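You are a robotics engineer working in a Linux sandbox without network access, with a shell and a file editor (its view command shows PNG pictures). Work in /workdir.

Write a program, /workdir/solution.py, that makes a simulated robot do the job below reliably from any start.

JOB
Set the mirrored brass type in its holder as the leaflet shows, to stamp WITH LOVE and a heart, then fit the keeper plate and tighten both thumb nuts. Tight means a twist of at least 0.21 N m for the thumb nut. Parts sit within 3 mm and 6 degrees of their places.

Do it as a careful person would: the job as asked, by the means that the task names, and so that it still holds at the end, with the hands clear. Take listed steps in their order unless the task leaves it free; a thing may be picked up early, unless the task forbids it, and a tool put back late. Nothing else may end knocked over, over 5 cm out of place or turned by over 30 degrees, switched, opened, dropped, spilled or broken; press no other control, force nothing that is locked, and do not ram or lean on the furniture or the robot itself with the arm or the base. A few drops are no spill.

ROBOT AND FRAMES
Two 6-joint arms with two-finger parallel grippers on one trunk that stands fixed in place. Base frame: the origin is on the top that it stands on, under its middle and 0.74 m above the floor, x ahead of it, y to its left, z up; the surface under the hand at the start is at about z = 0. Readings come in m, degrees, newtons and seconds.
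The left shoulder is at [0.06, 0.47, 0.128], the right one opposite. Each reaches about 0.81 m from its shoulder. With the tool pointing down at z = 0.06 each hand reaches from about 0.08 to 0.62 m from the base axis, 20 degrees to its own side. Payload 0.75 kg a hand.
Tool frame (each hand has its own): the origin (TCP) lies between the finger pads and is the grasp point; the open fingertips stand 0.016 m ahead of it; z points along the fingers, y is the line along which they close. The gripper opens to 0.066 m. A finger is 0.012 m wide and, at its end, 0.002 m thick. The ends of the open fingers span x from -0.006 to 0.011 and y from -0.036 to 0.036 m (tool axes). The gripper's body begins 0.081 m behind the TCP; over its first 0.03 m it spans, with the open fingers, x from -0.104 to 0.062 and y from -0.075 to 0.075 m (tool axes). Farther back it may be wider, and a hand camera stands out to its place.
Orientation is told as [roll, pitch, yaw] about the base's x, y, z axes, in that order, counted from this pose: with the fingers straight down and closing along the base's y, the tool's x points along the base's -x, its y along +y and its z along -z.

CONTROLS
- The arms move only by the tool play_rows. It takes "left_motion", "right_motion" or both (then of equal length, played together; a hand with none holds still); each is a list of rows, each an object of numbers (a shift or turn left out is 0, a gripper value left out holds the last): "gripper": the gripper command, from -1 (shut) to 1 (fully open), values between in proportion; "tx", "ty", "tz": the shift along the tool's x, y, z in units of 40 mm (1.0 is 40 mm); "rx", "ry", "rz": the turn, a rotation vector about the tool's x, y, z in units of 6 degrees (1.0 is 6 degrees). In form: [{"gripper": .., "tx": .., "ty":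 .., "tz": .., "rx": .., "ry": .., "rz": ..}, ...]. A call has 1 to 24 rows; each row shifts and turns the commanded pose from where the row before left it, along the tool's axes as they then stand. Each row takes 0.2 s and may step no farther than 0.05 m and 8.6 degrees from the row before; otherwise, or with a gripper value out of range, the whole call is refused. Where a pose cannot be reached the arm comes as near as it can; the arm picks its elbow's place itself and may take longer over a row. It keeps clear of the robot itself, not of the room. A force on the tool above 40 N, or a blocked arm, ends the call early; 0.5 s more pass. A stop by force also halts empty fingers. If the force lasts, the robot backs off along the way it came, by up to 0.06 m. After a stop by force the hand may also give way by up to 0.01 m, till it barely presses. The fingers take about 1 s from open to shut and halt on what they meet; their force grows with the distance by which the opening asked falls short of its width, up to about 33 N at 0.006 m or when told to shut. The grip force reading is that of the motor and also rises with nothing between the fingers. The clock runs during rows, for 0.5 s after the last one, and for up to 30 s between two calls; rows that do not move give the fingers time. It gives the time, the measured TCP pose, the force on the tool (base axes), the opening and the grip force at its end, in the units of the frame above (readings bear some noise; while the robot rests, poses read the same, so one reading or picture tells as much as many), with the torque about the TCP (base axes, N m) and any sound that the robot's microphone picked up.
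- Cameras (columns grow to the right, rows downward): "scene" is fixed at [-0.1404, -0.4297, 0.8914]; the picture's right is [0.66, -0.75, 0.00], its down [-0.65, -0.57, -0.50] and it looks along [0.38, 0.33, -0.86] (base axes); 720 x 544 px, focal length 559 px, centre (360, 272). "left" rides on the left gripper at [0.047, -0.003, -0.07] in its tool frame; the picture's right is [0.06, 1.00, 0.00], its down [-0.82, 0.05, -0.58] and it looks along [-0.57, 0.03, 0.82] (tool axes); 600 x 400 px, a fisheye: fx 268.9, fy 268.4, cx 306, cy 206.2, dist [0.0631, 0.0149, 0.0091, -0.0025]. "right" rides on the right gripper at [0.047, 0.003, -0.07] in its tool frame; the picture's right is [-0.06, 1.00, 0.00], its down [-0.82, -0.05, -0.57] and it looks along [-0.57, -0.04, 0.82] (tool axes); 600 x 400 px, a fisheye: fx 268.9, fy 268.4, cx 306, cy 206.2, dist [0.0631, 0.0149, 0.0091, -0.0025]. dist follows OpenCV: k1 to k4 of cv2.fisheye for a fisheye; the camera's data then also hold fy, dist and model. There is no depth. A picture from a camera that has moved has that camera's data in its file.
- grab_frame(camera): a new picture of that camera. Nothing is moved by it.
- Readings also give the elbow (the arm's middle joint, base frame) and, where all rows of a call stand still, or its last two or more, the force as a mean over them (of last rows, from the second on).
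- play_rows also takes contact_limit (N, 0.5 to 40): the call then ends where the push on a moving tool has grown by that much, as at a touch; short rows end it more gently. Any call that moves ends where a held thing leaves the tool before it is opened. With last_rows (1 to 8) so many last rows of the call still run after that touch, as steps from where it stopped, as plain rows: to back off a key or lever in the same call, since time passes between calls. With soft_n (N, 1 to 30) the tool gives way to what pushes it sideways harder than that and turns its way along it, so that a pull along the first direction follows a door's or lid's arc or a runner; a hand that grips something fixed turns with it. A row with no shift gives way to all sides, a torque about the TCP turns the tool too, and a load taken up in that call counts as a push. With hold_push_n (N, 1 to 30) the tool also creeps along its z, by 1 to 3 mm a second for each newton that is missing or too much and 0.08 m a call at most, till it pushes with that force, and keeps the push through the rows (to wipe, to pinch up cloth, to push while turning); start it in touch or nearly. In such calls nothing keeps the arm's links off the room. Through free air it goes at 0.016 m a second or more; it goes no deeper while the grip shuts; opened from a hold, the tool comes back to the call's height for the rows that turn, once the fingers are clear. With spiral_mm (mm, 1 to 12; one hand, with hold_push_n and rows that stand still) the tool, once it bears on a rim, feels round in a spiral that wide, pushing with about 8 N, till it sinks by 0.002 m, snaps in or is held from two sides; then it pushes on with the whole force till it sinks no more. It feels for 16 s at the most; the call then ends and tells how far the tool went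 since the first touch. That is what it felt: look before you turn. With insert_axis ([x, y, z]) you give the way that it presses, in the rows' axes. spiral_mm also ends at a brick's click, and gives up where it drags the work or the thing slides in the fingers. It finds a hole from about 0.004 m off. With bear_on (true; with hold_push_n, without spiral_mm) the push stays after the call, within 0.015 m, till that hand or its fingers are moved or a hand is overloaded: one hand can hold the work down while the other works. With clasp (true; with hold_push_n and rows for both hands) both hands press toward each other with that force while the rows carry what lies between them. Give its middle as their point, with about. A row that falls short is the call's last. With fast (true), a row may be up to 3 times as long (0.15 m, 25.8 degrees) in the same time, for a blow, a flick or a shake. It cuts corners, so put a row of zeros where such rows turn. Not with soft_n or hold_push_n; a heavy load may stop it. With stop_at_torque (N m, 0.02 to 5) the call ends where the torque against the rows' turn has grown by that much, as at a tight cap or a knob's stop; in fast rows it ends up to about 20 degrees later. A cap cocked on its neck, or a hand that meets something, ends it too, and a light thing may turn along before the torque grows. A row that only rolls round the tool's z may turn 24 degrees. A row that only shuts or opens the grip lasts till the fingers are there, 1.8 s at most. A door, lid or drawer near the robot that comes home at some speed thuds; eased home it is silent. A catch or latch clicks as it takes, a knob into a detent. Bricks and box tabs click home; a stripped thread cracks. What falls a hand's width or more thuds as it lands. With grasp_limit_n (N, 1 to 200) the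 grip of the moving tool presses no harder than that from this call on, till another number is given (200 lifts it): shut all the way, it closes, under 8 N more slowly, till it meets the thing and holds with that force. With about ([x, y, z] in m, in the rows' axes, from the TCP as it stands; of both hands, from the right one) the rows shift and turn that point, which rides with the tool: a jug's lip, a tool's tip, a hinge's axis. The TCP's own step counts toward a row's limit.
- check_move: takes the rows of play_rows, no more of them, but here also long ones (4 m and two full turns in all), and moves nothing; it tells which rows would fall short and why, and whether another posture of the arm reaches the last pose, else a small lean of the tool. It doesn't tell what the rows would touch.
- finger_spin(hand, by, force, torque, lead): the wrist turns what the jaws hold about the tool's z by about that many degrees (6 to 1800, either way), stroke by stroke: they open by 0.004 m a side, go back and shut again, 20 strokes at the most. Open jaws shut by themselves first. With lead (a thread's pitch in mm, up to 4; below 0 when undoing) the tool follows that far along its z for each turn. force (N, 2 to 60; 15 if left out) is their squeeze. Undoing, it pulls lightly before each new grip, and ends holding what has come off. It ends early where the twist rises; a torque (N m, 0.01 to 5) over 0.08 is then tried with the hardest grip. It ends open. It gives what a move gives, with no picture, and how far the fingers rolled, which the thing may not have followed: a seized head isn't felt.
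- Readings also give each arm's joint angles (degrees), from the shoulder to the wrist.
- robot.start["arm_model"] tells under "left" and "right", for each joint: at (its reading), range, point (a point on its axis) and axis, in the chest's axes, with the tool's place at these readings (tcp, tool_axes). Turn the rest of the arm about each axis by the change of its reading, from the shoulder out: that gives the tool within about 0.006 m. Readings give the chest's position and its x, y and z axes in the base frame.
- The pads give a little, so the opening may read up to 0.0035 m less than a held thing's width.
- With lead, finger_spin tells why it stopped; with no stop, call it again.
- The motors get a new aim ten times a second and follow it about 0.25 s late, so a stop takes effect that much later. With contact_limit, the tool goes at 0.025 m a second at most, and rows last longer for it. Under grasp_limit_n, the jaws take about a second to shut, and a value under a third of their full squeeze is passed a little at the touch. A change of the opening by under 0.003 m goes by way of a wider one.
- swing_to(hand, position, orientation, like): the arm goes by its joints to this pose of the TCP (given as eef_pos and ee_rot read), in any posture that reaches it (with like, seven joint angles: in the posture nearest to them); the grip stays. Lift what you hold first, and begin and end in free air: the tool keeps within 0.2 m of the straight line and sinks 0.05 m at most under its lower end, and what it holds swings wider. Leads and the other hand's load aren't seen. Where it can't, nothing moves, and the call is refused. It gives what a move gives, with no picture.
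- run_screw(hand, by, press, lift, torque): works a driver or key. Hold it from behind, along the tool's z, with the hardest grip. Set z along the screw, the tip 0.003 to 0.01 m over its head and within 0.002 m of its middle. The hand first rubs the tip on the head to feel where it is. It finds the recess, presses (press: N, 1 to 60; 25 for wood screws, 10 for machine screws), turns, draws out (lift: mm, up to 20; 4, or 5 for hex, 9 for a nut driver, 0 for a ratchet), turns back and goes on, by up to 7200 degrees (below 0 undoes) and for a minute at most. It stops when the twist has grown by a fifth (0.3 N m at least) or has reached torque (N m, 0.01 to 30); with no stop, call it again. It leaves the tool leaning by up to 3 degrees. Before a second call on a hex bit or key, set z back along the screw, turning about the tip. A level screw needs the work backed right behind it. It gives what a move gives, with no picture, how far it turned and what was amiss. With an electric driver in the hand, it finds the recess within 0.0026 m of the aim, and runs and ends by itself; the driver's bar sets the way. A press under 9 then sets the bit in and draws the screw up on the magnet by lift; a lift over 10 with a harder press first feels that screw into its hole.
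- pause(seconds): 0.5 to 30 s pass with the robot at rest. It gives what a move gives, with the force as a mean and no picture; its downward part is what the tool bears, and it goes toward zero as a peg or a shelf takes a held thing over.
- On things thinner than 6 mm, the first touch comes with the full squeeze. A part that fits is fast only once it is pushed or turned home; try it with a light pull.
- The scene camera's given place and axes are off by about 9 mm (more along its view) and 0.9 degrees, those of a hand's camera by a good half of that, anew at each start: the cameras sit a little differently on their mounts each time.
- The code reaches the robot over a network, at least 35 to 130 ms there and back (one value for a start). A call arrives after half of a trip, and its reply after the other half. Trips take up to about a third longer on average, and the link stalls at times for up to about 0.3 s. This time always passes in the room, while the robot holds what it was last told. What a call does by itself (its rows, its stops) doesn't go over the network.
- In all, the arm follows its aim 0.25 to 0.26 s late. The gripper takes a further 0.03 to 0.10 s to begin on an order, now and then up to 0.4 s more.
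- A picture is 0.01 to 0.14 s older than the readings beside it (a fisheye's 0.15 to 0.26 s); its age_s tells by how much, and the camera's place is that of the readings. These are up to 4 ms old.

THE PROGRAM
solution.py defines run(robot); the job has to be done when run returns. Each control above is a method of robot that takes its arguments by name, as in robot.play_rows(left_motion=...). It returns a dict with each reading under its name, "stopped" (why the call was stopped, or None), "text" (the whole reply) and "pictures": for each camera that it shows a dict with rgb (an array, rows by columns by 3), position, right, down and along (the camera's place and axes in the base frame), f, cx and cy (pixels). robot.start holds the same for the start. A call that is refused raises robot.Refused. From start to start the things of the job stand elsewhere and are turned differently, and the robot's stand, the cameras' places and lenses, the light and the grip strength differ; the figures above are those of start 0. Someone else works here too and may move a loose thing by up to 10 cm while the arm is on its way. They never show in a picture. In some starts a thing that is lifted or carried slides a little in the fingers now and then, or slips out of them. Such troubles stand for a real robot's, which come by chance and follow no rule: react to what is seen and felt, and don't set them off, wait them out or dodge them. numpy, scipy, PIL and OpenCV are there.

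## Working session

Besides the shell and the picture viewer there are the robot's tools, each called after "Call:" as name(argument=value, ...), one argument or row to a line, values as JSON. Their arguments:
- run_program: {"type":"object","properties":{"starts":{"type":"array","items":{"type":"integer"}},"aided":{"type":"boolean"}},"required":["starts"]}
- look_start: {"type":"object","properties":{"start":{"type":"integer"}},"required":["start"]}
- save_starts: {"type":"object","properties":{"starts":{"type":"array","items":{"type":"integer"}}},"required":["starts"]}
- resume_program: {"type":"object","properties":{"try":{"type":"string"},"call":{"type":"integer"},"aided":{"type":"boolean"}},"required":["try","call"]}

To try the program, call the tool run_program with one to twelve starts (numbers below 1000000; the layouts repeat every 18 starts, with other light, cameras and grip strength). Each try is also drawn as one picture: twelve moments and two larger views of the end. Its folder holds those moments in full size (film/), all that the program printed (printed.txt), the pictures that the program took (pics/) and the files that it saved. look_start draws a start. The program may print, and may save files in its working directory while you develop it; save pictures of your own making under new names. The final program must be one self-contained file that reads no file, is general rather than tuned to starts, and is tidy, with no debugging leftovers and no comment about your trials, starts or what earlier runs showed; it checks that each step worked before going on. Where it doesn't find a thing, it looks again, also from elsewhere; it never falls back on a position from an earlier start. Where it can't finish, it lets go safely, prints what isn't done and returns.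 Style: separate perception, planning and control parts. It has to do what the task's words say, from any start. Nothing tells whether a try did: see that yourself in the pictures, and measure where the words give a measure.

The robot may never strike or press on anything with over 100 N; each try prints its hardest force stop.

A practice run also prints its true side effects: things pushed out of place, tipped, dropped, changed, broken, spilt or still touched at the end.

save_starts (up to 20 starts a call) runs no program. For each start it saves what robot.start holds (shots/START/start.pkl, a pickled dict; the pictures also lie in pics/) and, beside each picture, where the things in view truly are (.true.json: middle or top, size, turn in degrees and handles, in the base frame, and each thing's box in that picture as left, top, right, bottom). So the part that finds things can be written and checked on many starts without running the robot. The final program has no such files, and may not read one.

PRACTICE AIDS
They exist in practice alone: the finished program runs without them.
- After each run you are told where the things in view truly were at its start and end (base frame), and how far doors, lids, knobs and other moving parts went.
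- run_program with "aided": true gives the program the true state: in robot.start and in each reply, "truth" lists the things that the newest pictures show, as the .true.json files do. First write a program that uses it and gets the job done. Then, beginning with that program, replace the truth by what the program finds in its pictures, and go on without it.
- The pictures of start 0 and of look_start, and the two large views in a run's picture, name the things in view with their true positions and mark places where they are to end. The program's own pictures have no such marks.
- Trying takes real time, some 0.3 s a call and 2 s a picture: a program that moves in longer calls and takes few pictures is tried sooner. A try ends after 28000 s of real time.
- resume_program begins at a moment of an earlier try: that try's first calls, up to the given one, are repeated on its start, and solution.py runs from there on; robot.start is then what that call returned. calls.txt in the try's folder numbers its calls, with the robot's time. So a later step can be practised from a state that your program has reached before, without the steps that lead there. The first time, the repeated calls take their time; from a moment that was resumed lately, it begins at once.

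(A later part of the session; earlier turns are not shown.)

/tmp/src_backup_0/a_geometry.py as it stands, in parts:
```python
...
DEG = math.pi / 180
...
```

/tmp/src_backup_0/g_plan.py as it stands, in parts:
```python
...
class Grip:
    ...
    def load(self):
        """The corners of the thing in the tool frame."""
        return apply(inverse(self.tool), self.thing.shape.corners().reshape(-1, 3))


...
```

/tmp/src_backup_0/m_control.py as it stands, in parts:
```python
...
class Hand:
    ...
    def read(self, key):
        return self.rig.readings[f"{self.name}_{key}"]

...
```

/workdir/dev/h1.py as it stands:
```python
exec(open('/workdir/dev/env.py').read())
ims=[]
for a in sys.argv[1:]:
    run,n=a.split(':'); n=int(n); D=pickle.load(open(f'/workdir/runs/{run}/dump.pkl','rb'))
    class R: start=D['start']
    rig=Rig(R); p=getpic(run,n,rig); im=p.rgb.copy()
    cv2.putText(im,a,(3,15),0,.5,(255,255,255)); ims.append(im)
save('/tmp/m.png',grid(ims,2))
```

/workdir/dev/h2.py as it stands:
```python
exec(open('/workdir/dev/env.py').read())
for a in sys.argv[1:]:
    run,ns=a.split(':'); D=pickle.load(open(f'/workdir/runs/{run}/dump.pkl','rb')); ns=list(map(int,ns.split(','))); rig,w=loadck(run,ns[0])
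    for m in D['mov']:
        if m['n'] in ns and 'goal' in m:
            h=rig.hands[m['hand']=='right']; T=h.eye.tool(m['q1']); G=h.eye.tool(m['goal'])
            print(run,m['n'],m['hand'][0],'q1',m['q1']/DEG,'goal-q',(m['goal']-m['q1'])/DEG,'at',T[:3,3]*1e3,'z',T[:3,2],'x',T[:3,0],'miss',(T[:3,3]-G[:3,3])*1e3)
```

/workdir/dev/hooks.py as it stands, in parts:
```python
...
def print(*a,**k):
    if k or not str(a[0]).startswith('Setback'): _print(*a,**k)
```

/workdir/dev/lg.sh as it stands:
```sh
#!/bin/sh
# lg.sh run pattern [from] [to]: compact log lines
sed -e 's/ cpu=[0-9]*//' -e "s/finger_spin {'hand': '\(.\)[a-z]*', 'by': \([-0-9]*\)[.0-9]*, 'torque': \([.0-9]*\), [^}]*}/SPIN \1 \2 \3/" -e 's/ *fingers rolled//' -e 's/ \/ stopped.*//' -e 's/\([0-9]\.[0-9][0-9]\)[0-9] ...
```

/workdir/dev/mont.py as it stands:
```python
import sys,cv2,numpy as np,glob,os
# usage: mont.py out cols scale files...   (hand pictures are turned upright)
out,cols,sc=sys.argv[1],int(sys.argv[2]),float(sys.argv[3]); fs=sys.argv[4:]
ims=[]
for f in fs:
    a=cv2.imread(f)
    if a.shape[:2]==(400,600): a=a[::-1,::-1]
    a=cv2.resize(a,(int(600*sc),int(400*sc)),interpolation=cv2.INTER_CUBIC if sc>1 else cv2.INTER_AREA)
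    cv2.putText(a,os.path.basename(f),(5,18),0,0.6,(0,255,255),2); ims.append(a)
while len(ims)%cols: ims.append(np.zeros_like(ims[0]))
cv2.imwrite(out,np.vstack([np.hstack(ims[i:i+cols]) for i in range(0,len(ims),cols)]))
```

```bash
cd /workdir; python3 dev/h2.py 028_start37:233,329,342,343,344,374,375,489,490,498,499,500,501,502 2>&1 | cut -c12-260;  W=150 dev/lg.sh 028_start37 '.' 324 345 | sed 's/ t=[0-9]*//' | cut -c1-120; W=150 dev/lg.sh 028_start37 'keeper|combed|held' 445 502 | sed 's/ t=[0-9]*//' | cut -c1-120 | uniq | head -20
```

```text
 233 l q1 [-70.39  55.66  43.05 -22.39  97.37  35.60] goal-q [-0.07  0.31 -0.61  0.23  0.42 -0.04] at [153.46 -21.35  72.83] z [-0.40  0.15 -0.90] x [ 0.31  0.95  0.02] miss [-0.43  0.49 -0.01]
 329 l q1 [-68.94  57.87  39.56 -25.51 101.58  35.84] goal-q [ 0.03  0.39 -0.57 -0.18  0.37 -0.04] at [156.64 -19.96  76.35] z [-0.46  0.17 -0.87] x [ 0.31  0.95  0.02] miss [ 0.03  0.67  0.37]
 342 l q1 [-69.33  61.00  33.72 -25.55 105.91  34.72] goal-q [ 0.01 -0.17  0.87  0.25 -0.41  0.31] at [155.78 -23.95  77.85] z [-0.47  0.20 -0.86] x [ 0.32  0.94  0.04] miss [-0.13 -1.69  2.78]
 343 l q1 [-69.31  60.92  35.06 -25.36 104.99  34.71] goal-q [-0.01 -0.10 -0.48  0.06  0.50  0.32] at [155.63 -22.22  71.78] z [-0.47  0.21 -0.86] x [ 0.32  0.95  0.05] miss [-0.27  0.04 -3.29]
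 344 l q1 [-69.32  60.74  35.03 -25.25 105.36  34.97] goal-q [ 0.00  0.08 -0.44 -0.05  0.14  0.05] at [155.65 -21.25  73.80] z [-0.47  0.21 -0.86] x [ 0.33  0.94  0.05] miss [-0.25  1.00 -1.27]
 374 l q1 [-70.29  68.12  22.44 -25.00 114.54  32.70] goal-q [ 0.03 -0.12 -1.02  0.27  0.71 -0.34] at [153.35 -25.45  69.86] z [-0.46  0.29 -0.84] x [ 0.37  0.92  0.12] miss [-1.68  0.41 -5.50]
 375 l q1 [-70.28  67.69  21.60 -24.37 115.42  32.60] goal-q [ 0.02  0.31 -0.18 -0.36 -0.17 -0.24] at [155.66 -24.81  77.19] z [-0.45  0.29 -0.84] x [ 0.37  0.92  0.12] miss [ 0.64  1.05  1.83]
 489 l q1 [-72.75  75.07   4.31 -20.00 125.48  29.93] goal-q [-0.00  3.82 -4.29 -0.80  3.36 -1.38] at [153.27 -29.03  86.22] z [-0.35  0.34 -0.87] x [ 0.40  0.90  0.19] miss [ 1.40 -4.88 12.69]
 490 l q1 [-72.58  76.53   7.43 -19.77 125.93  30.20] goal-q [-0.18  2.36 -7.41 -1.03  2.92 -1.64] at [152.99 -19.24  62.81] z [-0.37  0.42 -0.83] x [ 0.41  0.88  0.25] miss [  1.12   4.92 -10.72]
 498 l q1 [-73.57  72.76  13.88 -17.37 124.45  31.35] goal-q [  0.00   6.89 -13.85  -2.66   7.22  -2.53] at [148.15 -12.21  68.70] z [-0.34  0.44 -0.83] x [ 0.42  0.86  0.29] miss [ 1.96  3.39 -2.26]
 499 l q1 [-73.60  72.78  12.61 -17.88 125.45  31.45] goal-q [  0.03   6.86 -12.58  -2.15   6.22  -2.63] at [147.04 -12.69  74.96] z [-0.34  0.44 -0.83] x [ 0.43  0.86  0.28] miss [ 0.85  2.90  4.00]
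 500 l q1 [-73.66  73.32  12.72 -17.71 125.00  31.78] goal-q [  0.09   6.32 -12.69  -2.32   6.67  -2.96] at [146.97 -13.24  69.06] z [-0.34  0.44 -0.83] x [ 0.44  0.86  0.28] miss [ 0.78  2.36 -1.89]
 501 l q1 [-73.48  73.18  12.83 -18.69 125.45  31.68] goal-q [ -0.09   6.46 -12.81  -1.34   6.22  -2.86] at [145.72 -12.13  71.34] z [-0.36  0.45 -0.82] x [ 0.44  0.86  0.27] miss [-0.47  3.47  0.39]
 502 l q1 [-73.53  73.19  12.83 -18.56 125.44  31.66] goal-q [ -8.51 -12.17  21.33  22.03 -22.90  -7.26] at [145.62 -12.13  71.16] z [-0.35  0.45 -0.82] x [ 0.44  0.86  0.28] miss [  5.18  17.73  12.85]
 502 l q1 [-73.53  73.19  12.83 -18.56 125.44  31.66] goal-q [  0.00   4.13 -12.81  -2.07   8.31  -3.24] at [145.62 -12.13  71.16] z [-0.35  0.45 -0.82] x [ 0.44  0.86  0.28] miss [  0.23  -0.84 -23.60]
 502 l q1 [-73.53  73.19  12.83 -18.56 125.44  31.66] goal-q [  0.00   4.13 -12.81  -2.07   8.31  -3.24] at [145.62 -12.13  71.16] z [-0.35  0.45 -0.82] x [ 0.44  0.86  0.28] miss [  0.23  -0.84 -23.60]
 502 l q1 [-73.53  73.19  12.83 -18.56 125.44  31.66] goal-q [  0.00   4.13 -12.81  -2.07   8.31  -3.24] at [145.62 -12.13  71.16] z [-0.35  0.45 -0.82] x [ 0.44  0.86  0.28] miss [  0.23  -0.84 -23.60]
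 502 l q1 [-73.53  73.19  12.83 -18.56 125.44  31.66] goal-q [  0.00   4.13 -12.81  -2.07   8.31  -3.24] at [145.62 -12.13  71.16] z [-0.35  0.45 -0.82] x [ 0.44  0.86  0.28] miss [  0.23  -0.84 -23.60]
 502 l q1 [-73.53  73.19  12.83 -18.56 125.44  31.66] goal-q [  0.00   4.13 -12.81  -2.07   8.31  -3.24] at [145.62 -12.13  71.16] z [-0.35  0.45 -0.82] x [ 0.44  0.86  0.28] miss [  0.23  -0.84 -23.60]
 502 l q1 [-73.53  73.19  12.83 -18.56 125.44  31.66] goal-q [  0.00   4.13 -12.81  -2.07   8.31  -3.24] at [145.62 -12.13  71.16] z [-0.35  0.45 -0.82] x [ 0.44  0.86  0.28] miss [  0.23  -0.84 -23.60]
 502 l q1 [-73.53  73.19  12.83 -18.56 125.44  31.66] goal-q [  0.00   4.13 -12.81  -2.07   8.31  -3.24] at [145.62 -12.13  71.16] z [-0.35  0.45 -0.82] x [ 0.44  0.86  0.28] miss [  0.23  -0.84 -23.60]
 502 l q1 [-73.53  73.19  12.83 -18.56 125.44  31.66] goal-q [  0.00   4.13 -12.81  -2.07   8.31  -3.24] at [145.62 -12.13  71.16] z [-0.35  0.45 -0.82] x [ 0.44  0.86  0.28] miss [  0.23  -0.84 -23.60]
 502 l q1 [-73.53  73.19  12.83 -18.56 125.44  31.66] goal-q [  0.00   4.13 -12.81  -2.07   8.31  -3.24] at [145.62 -12.13  71.16] z [-0.35  0.45 -0.82] x [ 0.44  0.86  0.28] miss [  0.23  -0.84 -23.60]
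 502 l q1 [-73.53  73.19  12.83 -18.56 125.44  31.66] goal-q [  0.00   4.13 -12.81  -2.07   8.31  -3.24] at [145.62 -12.13  71.16] z [-0.35  0.45 -0.82] x [ 0.44  0.86  0.28] miss [  0.23  -0.84 -23.60]
 502 l q1 [-73.53  73.19  12.83 -18.56 125.44  31.66] goal-q [  0.00   4.13 -12.81  -2.07   8.31  -3.24] at [145.62 -12.13  71.16] z [-0.35  0.45 -0.82] x [ 0.44  0.86  0.28] miss [  0.23  -0.84 -23.60]
 502 l q1 [-73.53  73.19  12.83 -18.56 125.44  31.66] goal-q [  0.00   4.13 -12.81  -2.07   8.31  -3.24] at [145.62 -12.13  71.16] z [-0.35  0.45 -0.82] x [ 0.44  0.86  0.28] miss [  0.23  -0.84 -23.60]
 502 l q1 [-73.53  73.19  12.83 -18.56 125.44  31.66] goal-q [  0.00   4.13 -12.81  -2.07   8.31  -3.24] at [145.62 -12.13  71.16] z [-0.35  0.45 -0.82] x [ 0.44  0.86  0.28] miss [  0.23  -0.84 -23.60]
 502 l q1 [-73.53  73.19  12.83 -18.56 125.44  31.66] goal-q [  0.00   4.13 -12.81  -2.07   8.31  -3.24] at [145.62 -12.13  71.16] z [-0.35  0.45 -0.82] x [ 0.44  0.86  0.28] miss [  0.23  -0.84 -23.60]
 502 l q1 [-73.53  73.19  12.83 -18.56 125.44  31.66] goal-q [  0.00   4.13 -12.81  -2.07   8.31  -3.24] at [145.62 -12.13  71.16] z [-0.35  0.45 -0.82] x [ 0.44  0.86  0.28] miss [  0.23  -0.84 -23.60]
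 502 l q1 [-73.53  73.19  12.83 -18.56 125.44  31.66] goal-q [  0.00   4.13 -12.81  -2.07   8.31  -3.24] at [145.62 -12.13  71.16] z [-0.35  0.45 -0.82] x [ 0.44  0.86  0.28] miss [  0.23  -0.84 -23.60]
 502 l q1 [-73.53  73.19  12.83 -18.56 125.44  31.66] goal-q [  0.00   4.13 -12.81  -2.07   8.31  -3.24] at [145.62 -12.13  71.16] z [-0.35  0.45 -0.82] x [ 0.44  0.86  0.28] miss [  0.23  -0.84 -23.60]
 502 l q1 [-73.53  73.19  12.83 -18.56 125.44  31.66] goal-q [  0.00   4.13 -12.81  -2.07   8.31  -3.24] at [145.62 -12.13  71.16] z [-0.35  0.45 -0.82] x [ 0.44  0.86  0.28] miss [  0.23  -0.84 -23.60]
 502 l q1 [-73.53  73.19  12.83 -18.56 125.44  31.66] goal-q [  0.00   4.13 -12.81  -2.07   8.31  -3.24] at [145.62 -12.13  71.16] z [-0.35  0.45 -0.82] x [ 0.44  0.86  0.28] miss [  0.23  -0.84 -23.60]
 502 l q1 [-73.53  73.19  12.83 -18.56 125.44  31.66] goal-q [  0.00   4.13 -12.81  -2.07   8.31  -3.24] at [145.62 -12.13  71.16] z [-0.35  0.45 -0.82] x [ 0.44  0.86  0.28] miss [  0.23  -0.84 -23.60]
 502 l q1 [-73.53  73.19  12.83 -18.56 125.44  31.66] goal-q [  0.00   4.13 -12.81  -2.07   8.31  -3.24] at [145.62 -12.13  71.16] z [-0.35  0.45 -0.82] x [ 0.44  0.86  0.28] miss [  0.23  -0.84 -23.60]
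 502 l q1 [-73.53  73.19  12.83 -18.56 125.44  31.66] goal-q [  0.00   4.13 -12.81  -2.07   8.31  -3.24] at [145.62 -12.13  71.16] z [-0.35  0.45 -0.82] x [ 0.44  0.86  0.28] miss [  0.23  -0.84 -23.60]
 502 l q1 [-73.53  73.19  12.83 -18.56 125.44  31.66] goal-q [  0.00   4.13 -12.81  -2.07   8.31  -3.24] at [145.62 -12.13  71.16] z [-0.35  0.45 -0.82] x [ 0.44  0.86  0.28] miss [  0.23  -0.84 -23.60]
 502 l q1 [-73.53  73.19  12.83 -18.56 125.44  31.66] goal-q [  0.00   4.13 -12.81  -2.07   8.31  -3.24] at [145.62 -12.13  71.16] z [-0.35  0.45 -0.82] x [ 0.44  0.86  0.28] miss [  0.23  -0.84 -23.60]
 502 l q1 [-73.53  73.19  12.83 -18.56 125.44  31.66] goal-q [  0.00   4.13 -12.81  -2.07   8.31  -3.24] at [145.62 -12.13  71.16] z [-0.35  0.45 -0.82] x [ 0.44  0.86  0.28] miss [  0.23  -0.84 -23.60]
 502 l q1 [-73.53  73.19  12.83 -18.56 125.44  31.66] goal-q [  0.00   4.13 -12.81  -2.07   8.31  -3.24] at [145.62 -12.13  71.16] z [-0.35  0.45 -0.82] x [ 0.44  0.86  0.28] miss [  0.23  -0.84 -23.60]
 502 l q1 [-73.53  73.19  12.83 -18.56 125.44  31.66] goal-q [  0.00   4.13 -12.81  -2.07   8.31  -3.24] at [145.62 -12.13  71.16] z [-0.35  0.45 -0.82] x [ 0.44  0.86  0.28] miss [  0.23  -0.84 -23.60]
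 502 l q1 [-73.53  73.19  12.83 -18.56 125.44  31.66] goal-q [  0.00   4.13 -12.81  -2.07   8.31  -3.24] at [145.62 -12.13  71.16] z [-0.35  0.45 -0.82] x [ 0.44  0.86  0.28] miss [  0.23  -0.84 -23.60]
 502 l q1 [-73.53  73.19  12.83 -18.56 125.44  31.66] goal-q [  0.00   4.13 -12.81  -2.07   8.31  -3.24] at [145.62 -12.13  71.16] z [-0.35  0.45 -0.82] x [ 0.44  0.86  0.28] miss [  0.23  -0.84 -23.60]
 502 l q1 [-73.53  73.19  12.83 -18.56 125.44  31.66] goal-q [  0.00   4.13 -12.81  -2.07   8.31  -3.24] at [145.62 -12.13  71.16] z [-0.35  0.45 -0.82] x [ 0.44  0.86  0.28] miss [  0.23  -0.84 -23.60]
 502 l q1 [-73.53  73.19  12.83 -18.56 125.44  31.66] goal-q [  0.00   4.13 -12.81  -2.07   8.31  -3.24] at [145.62 -12.13  71.16] z [-0.35  0.45 -0.82] x [ 0.44  0.86  0.28] miss [  0.23  -0.84 -23.60]
 502 l q1 [-73.53  73.19  12.83 -18.56 125.44  31.66] goal-q [  0.00   4.13 -12.81  -2.07   8.31  -3.24] at [145.62 -12.13  71.16] z [-0.35  0.45 -0.82] x [ 0.44  0.86  0.28] miss [  0.23  -0.84 -23.60]
 502 l q1 [-73.53  73.19  12.83 -18.56 125.44  31.66] goal-q [  0.00   4.13 -12.81  -2.07   8.31  -3.24] at [145.62 -12.13  71.16] z [-0.35  0.45 -0.82] x [ 0.44  0.86  0.28] miss [  0.23  -0.84 -23.60]
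 502 l q1 [-73.53  73.19  12.83 -18.56 125.44  31.66] goal-q [  0.00   4.13 -12.81  -2.07   8.31  -3.24] at [145.62 -12.13  71.16] z [-0.35  0.45 -0.82] x [ 0.44  0.86  0.28] miss [  0.23  -0.84 -23.60]
 502 l q1 [-73.53  73.19  12.83 -18.56 125.44  31.66] goal-q [  0.00   4.13 -12.81  -2.07   8.31  -3.24] at [145.62 -12.13  71.16] z [-0.35  0.45 -0.82] x [ 0.44  0.86  0.28] miss [  0.23  -0.84 -23.60]
 502 l q1 [-73.53  73.19  12.83 -18.56 125.44  31.66] goal-q [  0.00   4.13 -12.81  -2.07   8.31  -3.24] at [145.62 -12.13  71.16] z [-0.35  0.45 -0.82] x [ 0.44  0.86  0.28] miss [  0.23  -0.84 -23.60]
[324] held True [ 0.04 1.13 -0.03 5.51 -0.16 -0.08]
[327] row ['E', 'heart'] W:[-1.13 0.67] I:[-0.91 -0.07] T:[-1.13 -0.07] H:[-0.95 -0.37] blank:[-0.1 0.89] L:[-0.49 -0.97
[327] keeper 0 1 0.60 0.15
[329] steer [0 0 0] [-0.11 0.64 0.33] [-0.04 -0.25 0.05] 0.0
[330] combed [-0.35 1.29 20.99] 2.3
[331] steer [ 0. 0.3 11. ] [ 0.07 -0.66 20.65] [-0.73 -0.15 0.14] 11.9
[332] steer [ 1. 0.3 11. ] [ 1.4 -0.98 20.81] [-0.62 -0.35 0.05] 12.8
[333] steer [-1. 0.3 11. ] [ 0.45 -1.07 20.37] [-0.63 -0.35 0.04] 14.6
[334] steer [ 0. 1.5 11. ] [ 0.85 0.32 20.42] [-0.32 -0.15 0.14] 12.6
[335] steer [ 0. -0.9 11. ] [ 0.85 -2.76 20.36] [-0.73 -0.36 0.15] 13.9
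[338] held True [-0.49 0.29 0.84 0.64 2.02 0.16]
[340] row ['E', 'heart'] W:[-0.78 -0.11] I:[-1. 0.44] T:[-0.6 -0.15] H:[-0.33 -0.22] blank:[-0.1 0.89] L:[ 0.17 -0.87] O
[340] keeper 1 1 0.60 -1.99
[342] steer [0 0 0] [ 0.58 -1.66 2.78] [-0.28 -0. 0.01] 0.1
[343] steer [0 0 0] [-0.52 -0.13 -3.24] [0.01 0.1 0.53] -0.9
[344] steer [0 0 0] [-0.66 0.89 -1.23] [0.18 0.1 0.18] -3.0
[345] combed [-0.46 0.06 22.12] 0.8
[445] held True [-0.71 0.14 0.05 0.84 2.83 0.01]
[447] keeper 1 1 1.69 -2.82
[450] combed [-0.78 0.73 21.5 ] 2.0
[453] held True [-0.66 0.13 -0.21 0.7 2.58 0.03]
[455] keeper 2 1 0.39 -2.57
[458] combed [-0.75 1.3 22.13] 1.9
[461] held True [-0.75 -0.01 0.78 0.06 2.79 -0.03]
[463] keeper 3 1 -0.90 -2.78
[467] combed [-0.04 -3.11 21.67] -0.6
[470] held True [-0.01 0.05 -0.73 0.34 0.43 0.1 ]
[472] keeper 4 1 -2.20 -0.42
[475] combed [-0.77 -1.17 21.08] 1.3
[483] held True [-1.45 -0.17 1.54 -1.01 5.27 -0.36]
[485] keeper 5 1 -2.20 -5.26
[491] combed [-1.19 -0.12 21.86] -0.4
[494] held True [-0.74 0.2 -0.61 1.16 3.7 0.26]
[496] keeper 6 1 -3.50 -3.68
[502] combed [-7.5 11.69 33.42] -1.2
[502] SETBACK the keeper does not go over the row and the studs
[502] END ['fit the keeper', 'tighten a nut', 'tighten a nut']
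```

```bash
cd /workdir; python3 dev/h1.py 028_start37:295 028_start37:306 028_start37:224 028_start37:318 028_start37:229 028_start37:324 2>&1 | tail -3; ls runs/028_start37/pics | sed -n '1,200p' | grep png | awk -F_ '$1>215 && $1<330' | tr '\n' ' '; cat dev/env.py | head -60
```

```text
                  ~~~~~~^^^^^^^^^^^
  File "<string>", line 68, in getpic
ValueError: 224 is not in list
217_left.png 223_left.png 232_left.png 235_left.png 242_left.png 251_left.png 255_right.png 257_right.png 260_left.png 267_left.png 269_left.png 278_left.png 280_left.png 290_left.png 292_left.png 302_left.png 304_left.png 314_left.png 316_left.png 325_left.png 327_left.png import os; os.environ['OPENBLAS_NUM_THREADS']='1'
import glob,pickle,json,sys,time,os
for _f in sorted(glob.glob('/workdir/src/[a-y]_*.py')): exec(compile(open(_f).read(),_f,'exec'))
np.set_printoptions(linewidth=220,precision=2,suppress=True,sign=" ",floatmode="fixed")
def rd(r,h): a=np.array(r[h+'_ee_rot'])*DEG; return tool_pose(r[h+'_eef_pos'],a[2],a[1],a[0])
def save(f,a): cv2.imwrite(f,a[...,::-1] if a.ndim==3 else a)
def grid(ims,cols):
    ims=list(ims)
    while len(ims)%cols: ims.append(np.zeros_like(ims[0]))
    return np.vstack([np.hstack(ims[i:i+cols]) for i in range(0,len(ims),cols)])
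def dots(a,uv,sc=1,col=(255,0,0),r=1):
    for u in np.reshape(uv,(-1,2)): cv2.circle(a,tuple(np.round(((u+.5)*sc-.5)*8).astype(int)),int(8*r),col,-1,cv2.LINE_AA,3)
def short(n): return n.replace('letter ','').replace(' type block','').replace('steel type ','').replace('black ','').replace('thumb ','').replace(' plate','')
def truth(s):
    d={}
    for f in glob.glob(f'/workdir/shots/{s%18}/pics/*.true.json'):
        for t in json.load(open(f))['things']:
            k=short(t['name']); d[k+str(t['centre'][1]) if k in('nut','type') or k[:4]=='type' else k]=t
    if 'keeper' in d:
        kx,ky,_=d['keeper']['centre']
        for k,(x,y) in dict(s=(.01,.2),n=(-.045,.2),a=(-.1,.23)).items(): d.setdefault(k,dict(centre=[kx+x,ky+y,.025],yaw=-90,tilt=0,foot_top_z=[.008,.042]))
    return d
def load5(s):
    log=pickle.load(open(f'/workdir/runs/005_start{s}/log.pkl','rb')); st=log[0][2]; last=st
    eyes={h:Eye(Linkage(st,h),st['pictures'][h],rd(st,h)) for h in('left','right')}; P={h:[] for h in eyes}
    for name,kw,r in log[1:]:
        if name=='grab_frame':
            h=kw['camera']; P[h].append(Picture(r['pictures'][h]['rgb'],eyes[h],eyes[h].linkage.solve(rd(last,h)),last[h+'_gripper_width']))
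        elif 'left_eef_pos' in r: last=r
    return eyes,P
def loadrun(run,cal=True,tags=None):
    "dump, eyes, pictures of a run"
    D=pickle.load(open(f'/workdir/runs/{run}/dump.pkl','rb')); st=D['start']
    eyes={h:Eye(Linkage(st,h),st['pictures'][h],rd(st,h)) for h in('left','right')}
    if cal:
        for h,e in eyes.items(): e.set(D['eyes'][h][0]); e.mount=D['eyes'][h][1]
    P=[]; F={h:sorted(glob.glob(f'/workdir/runs/{run}/pics/*_{h}.png'),key=lambda f:int(os.path.basename(f).split('_')[0]))[1:] for h in eyes}
    for n,h,q,w,tag in D['pics']:
        f=F[h].pop(0)
        if tags is not None and not tags(tag): continue
        p=Picture(cv2.imread(f)[...,::-1],eyes[h],q,w); p.n,p.hand,p.tag,p.file=n,h,tag,f; p.cover_fingers(); P.append(p)
    return D,eyes,P
SURV=['007_start2','007_start9','008_start1','008_start15','008_start16','008_start6','006_start4']+[f'005_start{s}' for s in(3,5,7,8,10,11)]
def loadsurvey(run):
    "calibrated survey (cached): eyes, pictures, poses, W, truth"
    s=int(run.split('start')[1]); f=f'/tmp/sv_{run}.pkl'
    if run[:3]=='005': eyes,P=load5(s); P=P['left']+P['right']
    else: D,eyes,P=loadrun(run,False,lambda t:t in('survey',None))
    if os.path.exists(f):
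        ps,E,C=pickle.load(open(f,'rb'))
        for h,e in eyes.items(): e.set(E[h][0]); e.mount,e.wood=E[h][1:]
        for p,c in zip(P,C): p.camera=c; p.cover_fingers()
    else:
        ps=calibrate(list(eyes.values()),P); pickle.dump((ps,{h:(e.values,e.mount,e.wood) for h,e in eyes.items()},[p.camera for p in P]),open(f,'wb'))
    T=truth(s); kc=np.array(T['keeper']['centre']); W=pose(rot_z(heading(ps['board'][:3,0])*(s!=15))); W[:2,3]=(ps['keeper'][:3,3]-W[:3,:3]@kc)[:2]
    return eyes,P,ps,W,T
def groundof(ps): return lambda p: np.where((np.abs(apply(inverse(ps['board']),p)[...,:2])<BOARD[1,:2]).all(-1),8*MM,0.)
def wire(a,p,shape,where,sc=1,o=(0,0),col=(255,0,0)):
    _,px,_,outer=shape.outline(p,where,False); dots(a,px[outer]-o,sc,col,.8); dots(a,px[~outer]-o,sc,(0,255,255),.6)
_h=open('/workdir/dev/hooks.py').read(); exec(_h[_h.index('def _restore'):_h.index('def _begin')])
```

```bash
cd /workdir; python3 dev/mont.py /tmp/m.png 2 1 runs/028_start37/pics/{232,235,242,325,327}_left.png 2>&1 | tail -1; python3 - <<'E'
import pickle
D=pickle.load(open('/workdir/runs/028_start37/dump.pkl','rb')); print([(n,h[0]) for n,h,*_ in D['pics'] if 215<n<345])
E
ls runs/028_start37/pics | grep png | awk -F_ '$1>215 && $1<365' | tr '\n' ' '
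```

```text
[(218, 'r'), (220, 'r'), (223, 'l'), (229, 'l'), (231, 'l'), (240, 'l'), (242, 'l'), (251, 'l'), (253, 'l'), (262, 'l'), (264, 'l'), (273, 'l'), (275, 'l'), (284, 'l'), (286, 'l'), (295, 'l'), (297, 'l'), (306, 'l'), (313, 'r'), (315, 'r'), (318, 'l'), (324, 'l'), (327, 'l'), (338, 'l'), (340, 'l')]
217_left.png 223_left.png 232_left.png 235_left.png 242_left.png 251_left.png 255_right.png 257_right.png 260_left.png 267_left.png 269_left.png 278_left.png 280_left.png 290_left.png 292_left.png 302_left.png 304_left.png 314_left.png 316_left.png 325_left.png 327_left.png 337_left.png 339_left.png 349_left.png 356_right.png 358_right.png 362_left.png 
```

```bash
cd /workdir; python3 dev/h1.py 028_start37:295 028_start37:306 028_start37:223 028_start37:318 028_start37:229 028_start37:324 2>&1 | tail -3
```

```text
(no output)
```

View /tmp/m.png

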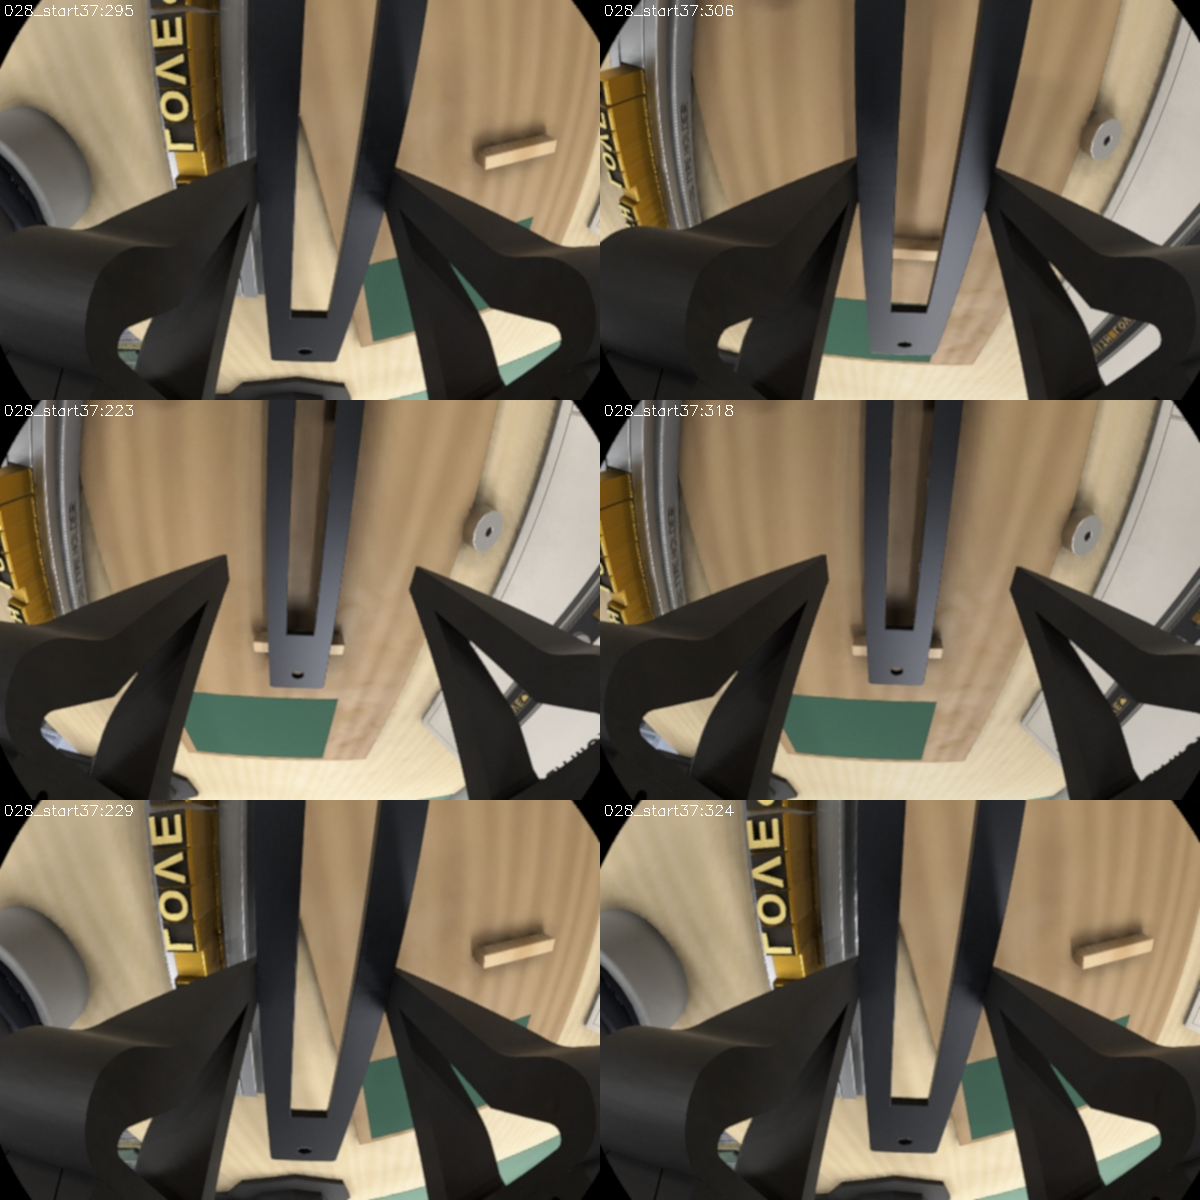

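```bash
cd /workdir; sed -n 110,181p src/a_geometry.py; python3 - <<'E'
exec(open('/workdir/dev/env.py').read())
D=pickle.load(open('/workdir/runs/028_start37/dump.pkl','rb'))
for m in [m for m in D['mov'] if m['n']==502][:3]: print(m['cs'][:4]/DEG, m['lead']/DEG, m['fast'], len(m['cs']))
E
```

```text
def heading(vector):
    return math.atan2(vector[1], vector[0])


def tilt_of(vector):
    """Angle between a unit vector and the vertical."""
    return math.acos(np.clip(vector[2], -1, 1))


def stiffness(*spreads):
    """Information matrix of independent values with these standard deviations."""
    return np.diag(1 / np.concatenate([np.atleast_1d(s) for s in spreads]) ** 2)


TOOL_DOWN = np.diag([-1.0, 1.0, -1.0])


def tool_pose(place, yaw=0.0, pitch=0.0, roll=0.0):
    """A tool pose from the angles in which the robot tells orientations."""
    return pose(rot_z(yaw) @ rot_y(pitch) @ rot_x(roll) @ TOOL_DOWN, place)


class Linkage:
    """The six-joint arm as its motors see it: waist, shoulder, elbow and a spherical wrist."""

    def __init__(self, start, hand):
        model = start["arm_model"][hand]
        chest = pose(np.array(start["chest axes"]).T, start["chest position"])
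        points, tcp = apply(chest, model["point"]), apply(chest, model["tcp"])
        self.shoulder = points[1]
        self.links = length(np.diff([points[1], points[3], points[5], tcp], axis=0))
        self.limits = np.array(model["range"])[[0, 1, 3, 4, 5, 6]] * DEG
        self.limits[1] += 11.2 * DEG  # the upper arm is cranked by this angle
        self.limits[2] = 19 * DEG, 160 * DEG
        self.limits[4, 0] = 18 * DEG  # keeps the wrist out of its singular posture

    def chain(self, joints):
        """Tool pose, and a point and the direction of each joint's axis."""
        waist = rot_z(joints[0])
        elbow = self.shoulder + self.links[0] * (waist @ rot_y(joints[1]))[:, 2]
        forearm = waist @ rot_y(joints[1] + joints[2]) @ rot_z(joints[3])
        wrist = elbow + self.links[1] * forearm[:, 2]
        tool = forearm @ rot_y(joints[4]) @ rot_z(joints[5])
        points = np.array([self.shoulder, self.shoulder, elbow, wrist, wrist, wrist])
        axes = np.array([UP, waist[:, 1], waist[:, 1], forearm[:, 2], forearm[:, 1], tool[:, 2]])
        return pose(tool, wrist + self.links[2] * tool[:, 2]), points, axes

    def forward(self, joints):
        return self.chain(joints)[0]

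    def jacobian(self, joints):
        """Step of the tool, in its own axes, for a turn of each joint."""
        tool, points, axes = self.chain(joints)
        return np.hstack([cross(axes, tool[:3, 3] - points) @ tool[:3, :3], axes @ tool[:3, :3]]).T

    def solve(self, tool):
        """Joint angles for a tool pose; beyond the reach the arm is given as stretched."""
        upper, fore, hand = self.links
        offset = tool[:3, 3] - hand * tool[:3, 2] - self.shoulder
        waist = heading(offset)
        cosine = (offset @ offset - upper ** 2 - fore ** 2) / (2 * upper * fore)
        elbow = math.acos(min(1.0, max(-1.0, cosine)))
        lift = (math.atan2(math.hypot(offset[0], offset[1]), offset[2])
                - math.atan2(fore * math.sin(elbow), upper + fore * math.cos(elbow)))
        wrist = (rot_z(waist) @ rot_y(lift + elbow)).T @ tool[:3, :3]
        return np.array([waist, lift, elbow, heading(wrist[:, 2]), tilt_of(wrist[:, 2]),
                         math.atan2(wrist[2, 1], -wrist[2, 0])])

    def margin(self, joints):
        """Angle that is left to the nearest joint limit."""
        return float(np.minimum(joints - self.limits[:, 0], self.limits[:, 1] - joints).min())
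[[-72.98  81.41   0.00 -25.16 134.85  28.15]
 [-73.27  81.39   0.00 -25.19 134.85  28.16]
 [-73.28  81.53   0.00 -25.02 134.77  28.34]
 [-73.30  81.66   0.00 -24.78 134.72  28.63]] [ 0.30  0.76 -0.40 -0.12  0.13 -0.27] False 19
[[-81.59  66.31  23.63  -0.36 111.21  26.85]
 [-73.32  81.39   0.00 -25.04 134.85  28.17]
 [-73.24  80.32   0.00 -25.30 135.91  27.86]
 [-73.19  79.69   0.00 -25.44 136.56  27.71]] [ -8.81 -12.82  21.73  22.15 -23.03  -7.53] True 8
[[-73.16  79.26   0.00 -25.46 137.00  27.69]
 [-67.52  85.82   0.00 -54.95 147.24  19.28]
 [-67.08  84.98   0.00 -55.51 148.15  18.73]
 [-66.83  84.48   0.00 -55.85 148.70  18.42]] [ -8.81 -12.82  21.73  22.15 -23.03  -7.53] True 8
```

```bash
cd /workdir; W=200 dev/lg.sh 028_start39 '.' 84 112 | sed 's/ t=[0-9]*//' | uniq | head -22; W=260 dev/lg.sh 028_start39 'survey|stock|SETB' 112 500 | sed 's/ t=[0-9]*//' | uniq | head -8; echo; W=300 dev/lg.sh 028_start43 'world' | head -2;  W=200 dev/lg.sh 028_start43 'approach|survey|stock|SETB|put|pick' 391 740 | sed 's/ t=[0-9]*//' | uniq | head -14
```

```text
[84] width -1.0 25.2
[87] held True [ 1.49 0.09 1.73 0.31 -5.24 0.76]
[87] holder [ 0.26 -0.26 -0.05 0. 0.02 -0.17] 0.89 1.8 0
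[87] in hand T 0.74 1.0
[88] steer [ 0. 3.96 40. ] [ 1.61 3.92 40.49] [ 0.03 -0.03 0.07] -1.5
[89] steer [ 0. 2.96 12. ] [ 2.2 3.45 14.44] [ 0.42 -0.16 -0. ] 0.6
[90] steer [0. 2.96 2.3 ] [0.64 3.76 3.84] [ 0.12 -0.16 0.08] 0.0
[91] steer [ 0. 0.6 -1. ] [0.75 2.47 0.25] [ 0.12 0.04 -0.15] 6.2
[92] steer [-0.3 -0.15 -1. ] [-0.03 2.09 0.66] [ 0.51 -0.18 0.16] 2.2
[93] steer [-0.29 -0.74 -1. ] [0.06 2.1 0.67] [0.52 0.02 0.04] 1.9
[94] steer [-0.31 -1.34 -1. ] [0.12 2.02 0.57] [ 0.72 -0.09 0.14] 3.1
[95] steer [-0.36 -1.91 -1. ] [0.02 1.98 0.58] [ 0.82 -0.09 0.14] 4.8
[98] holder [ 0.18 -0.58 -0.2 -0.03 0.02 -0.09] 0.83 1.7 0
[98] row ['T'] W:[-0.26 -0.08]-1 I:[-0.22 -0.42]-4 T:[0.02 1.98]0
[98] SETBACK the T does not stand in the slot
[106] stock [('E', [349, -89, 23], 0)]
[109] approach T None False True [-0.42 -0.02 -0.07 0.02 -1.11 -0. ]
[111] pick None right ease 1.00 open 32 lean 40 err [ 0.27 1.15 -0.3 0.03 0.03 0.07]
[112] width -1.0 25.0
[128] SETBACK the left hand does not get down to the block
[134] SETBACK the left hand does not get down to the block
[149] SETBACK the block is not where it was
[157] stock [('blank', [99, 199, 13], 0), ('L', [121, -88, 15], 0), (None, [119, 44, 7], 90), (None, [206, -18, 37], 90)]
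[160] SETBACK the block is not where it was
[168] stock [('L', [121, -88, 15], 0), (None, [119, 44, 7], 90)]
[256] survey [('V', [379, -254, 23], 0), ('H', [319, -192, 23], 0), ('O', [398, 349, 16], 0), ('blank', [98, 199, 13], 0), ('E', [350, -89, 23], 0), ('A', [195, 240, 23], 0), ('N', [250, 209, 23], 0), ('S', [305, 209, 23], 0), ('nut', [373, 133, 14], 0),
[303] survey [('V', [378, -254, 23], 0), ('H', [319, -192, 23], 0), ('O', [398, 349, 15], 0), ('blank', [98, 199, 13], 0), ('E', [350, -89, 23], 0), ('A', [195, 240, 23], 0), ('N', [250, 209, 23], 0), ('S', [305, 209, 23], 0), ('nut', [373, 133, 14], 0),

[47 t=66] world [(None, [385, -290, 9], 95), ('E', [398, -140, 23], 0), ('W', [434, 107, 23], 0), ('I', [79, -70, 15], 0), ('blank', [228, 394, 13], 0), ('O', [292, 403, 15], 0), ('S', [353, 257, 23], 0), ('V', [331, -223, 23], 0), ('T', [300, -291, 15], 0), ('heart', [120, 261, 15], 0), ('A', [243,
[441] survey [('S', [353, 257, 23], 0), ('A', [243, 289, 23], 0), ('N', [298, 258, 23], 0), ('nut', [275, 100, 42], 0)]
[443] SETBACK the nut is not where it was
[451] stock []
[499] survey [('S', [353, 257, 23], 0), ('A', [243, 289, 24], 0), ('N', [298, 258, 23], 0), ('nut', [274, 48, 42], 0)]
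[501] SETBACK the nut is not where it was
[509] stock []
[557] survey [('S', [353, 257, 23], 0), ('A', [243, 289, 24], 0), ('N', [298, 258, 23], 0), ('nut', [275, 49, 41], 0)]
[559] SETBACK the nut is not where it was
[567] stock []
[615] survey [('S', [353, 258, 23], 0), ('A', [243, 288, 24], 0), ('N', [298, 258, 23], 0), ('nut', [274, 48, 42], 0)]
[617] SETBACK the nut is not where it was
[625] stock []
[673] survey [('S', [353, 257, 23], 0), ('A', [243, 289, 24], 0), ('N', [298, 258, 23], 0), ('nut', [274, 49, 41], 0)]
[675] SETBACK the nut is not where it was
```

```bash
cd /workdir; grep -m1 world runs/028_start43/log.txt | grep -o "('nut[^)]*)" ; sed -n 60,80p dev/env.py; cat dev/v5.py | head -40; sed -n 1,100p src/c_vision.py
```

```text
('nut', [400, -8, 15], 0)
_h=open('/workdir/dev/hooks.py').read(); exec(_h[_h.index('def _restore'):_h.index('def _begin')])
def log(*a): print(*a)
def loadck(run,n=None,pics=False):
    "rig, world (at the last checkpoint <= n), pictures"
    D=pickle.load(open(f'/workdir/runs/{run}/dump.pkl','rb')); CK=pickle.load(open(f'/workdir/runs/{run}/ck.pkl','rb'))
    class R: start=D['start']
    rig=Rig(R); w=_restore(CK[max([k for k in CK if n is None or k<=n] or [min(CK)])],rig.hands); return rig,w
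def getpic(run,n,rig):
    D=pickle.load(open(f'/workdir/runs/{run}/dump.pkl','rb')); i=[p[0] for p in D['pics']].index(n); _,h,q,w,_=D['pics'][i]
    F=sorted(glob.glob(f'/workdir/runs/{run}/pics/*_{h}.png'),key=lambda f:int(os.path.basename(f).split('_')[0])); own=[p[0] for p in D['pics'] if p[1]==h]
    f=F[len(F)-len(own)+own.index(n)]; p=Picture(cv2.imread(f)[...,::-1],rig.hands[h=='right'].eye,q,w); p.cover_fingers(); p.n=n; return p
exec(open('/workdir/dev/env.py').read())
for run in (sys.argv[1:] or SURV):
    eyes,P,ps,W,T=loadsurvey(run); t0=time.process_time()
    w=World(ps,find_leaflet(P,ps['board']),[apply(e.base,e.linkage.shoulder) for e in eyes.values()]); w.take_stock(P)
    out=[]; left={k:t for k,t in T.items() if k not in('holder','keeper') and k[:3]!='typ'}
    for b in w.loose:
        k=min(T,key=lambda k:length(apply(W,T[k]['centre'])-b.middle)); t=T[k]; e=length((apply(W,t['centre'])-b.middle)[:2])*1e3; left.pop(k,None); tl=round(tilt_of(b.pose[:3,2])/DEG)
        if e>3.5 or abs(tl-t['tilt'])>3 or (b.standing and (b.name or '').lower()[:3]!=k[:3]): out.append(f"{k}:{b.name} {tl}/{t['tilt']} {e:.1f}")
    print(run,len(w.loose),f'{time.process_time()-t0:.0f}s','MISSED' if left else '',list(left),'; '.join(out),flush=True)


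# ======================================================================================
# Perception: pictures and edges
# ======================================================================================

class Lens:
    """A fisheye lens."""

    def __init__(self, data):
        self.focal = np.array([data["f"], data["fy"]])
        self.centre = np.array([data["cx"], data["cy"]])
        self.dist = data["dist"]
        self.angles = np.linspace(0, 1.5, 600)
        self.radii = self.bend(self.angles)

    def bend(self, angle):
        square, (k1, k2, k3, k4) = angle * angle, self.dist
        return angle * (1 + square * (k1 + square * (k2 + square * (k3 + square * k4))))

    def project(self, points):
        radius = np.hypot(points[..., 0], points[..., 1]) + 1e-12
        scale = self.bend(np.minimum(np.arctan2(radius, points[..., 2]), 1.5)) / radius
        return self.centre + self.focal * points[..., :2] * scale[..., None]

    def rays(self, pixels):
        flat = (pixels - self.centre) / self.focal
        radius = length(flat)[..., None] + 1e-12
        angle = np.interp(radius, self.radii, self.angles)
        return np.concatenate([flat * np.sin(angle) / radius, np.cos(angle)], -1)


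class Picture:
    """A hand camera's picture, with the state of the arm in which it was taken."""

    def __init__(self, rgb, eye, joints, opening):
        self.rgb, self.eye, self.lens = np.ascontiguousarray(rgb), eye, eye.lens
        self.joints, self.opening = joints, opening
        self.camera = eye.camera(joints)
        self.clear = np.ones(rgb.shape[:2], np.uint8)
        self.light = np.percentile(rgb[20:200:8, 60:540:8].mean(-1), 70)

    def cover_fingers(self):
        """Marks what the fingers and the rim of the lens hide."""
        self.clear[:] = 0
        cv2.circle(self.clear, tuple(int(v) for v in self.lens.centre), 325, 1, -1)
        self.clear[:4] = self.clear[-4:] = self.clear[:, :4] = self.clear[:, -4:] = 0
        share = np.linspace(0, 1, 5)[:, None, None]
        rim = (FINGER_COVER[:-1] * (1 - share) + FINGER_COVER[1:] * share).swapaxes(0, 1)
        for side in (-1, 1):
            points = (rim.reshape(-1, 3) + [0, self.opening / 2, 0]) * [1, side, 1]
            pixels = self.lens.project(apply(inverse(self.eye.mount), points))
            corner = [[self.lens.centre[0] + side * 600, 600], [pixels[0, 0], 600]]
            cv2.fillPoly(self.clear, [np.round(np.vstack([pixels, corner])).astype(np.int32)], 0)

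    def without(self, things):
        """A copy of the picture in which these things are covered."""
        picture = copy.copy(self)
        picture.clear = self.clear.copy()
        for thing in things:
            for corners in self.project(apply(thing.pose, thing.shape.corners(0.8 * MM))):
                cv2.fillConvexPoly(picture.clear, cv2.convexHull(np.round(corners).astype(np.int32)), 0)
        return picture

    def project(self, points):
        return self.lens.project((points - self.camera[:3, 3]) @ self.camera[:3, :3])

    def rays(self, pixels):
        return self.lens.rays(pixels) @ self.camera[:3, :3].T

    def shows(self, pixels):
        height, width = self.clear.shape
        return self.clear[np.clip(pixels[..., 1] + 0.5, 0, height - 1).astype(int),
                          np.clip(pixels[..., 0] + 0.5, 0, width - 1).astype(int)] > 0

    def sample(self, pixels):
        """Colours at a two-dimensional array of pixels."""
        return cv2.remap(self.rgb, pixels.astype(np.float32), None, cv2.INTER_LINEAR,
                         borderMode=cv2.BORDER_REPLICATE).astype(np.float32)


def peaks(steps, values):
    """Place and height of the highest inner peak of each row; the height is 0 without a peak."""
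    rows, best = np.arange(len(values)), values[:, 1:-1].argmax(1) + 1
    before, top, after = (values[rows, best + k] for k in (-1, 0, 1))
    fine = np.clip(0.5 * (before - after) / np.minimum(before - 2 * top + after, -1e-9), -1, 1)
    return (steps[best] + fine * (steps[1] - steps[0]),
            np.where((top >= before) & (top >= after), top, 0))


def seek_edges(picture, pixels, normals, reach, cue):
    """Looks along each normal for an edge: its offset in pixels and whether one was found."""
    steps = np.arange(-reach - 1.5, reach + 1.6, 0.5)
    lines = pixels[:, None] + steps[:, None] * normals[:, None]
    along = 1.2 * normals[:, None, ::-1] * [1, -1]
    colours = (picture.sample(lines - along) + picture.sample(lines)
               + picture.sample(lines + along)) / 3
    change, steps = length(colours[:, 4:] - colours[:, :-4]), steps[2:-2]
    if cue is None:
        offsets, strength = peaks(steps, change)
```

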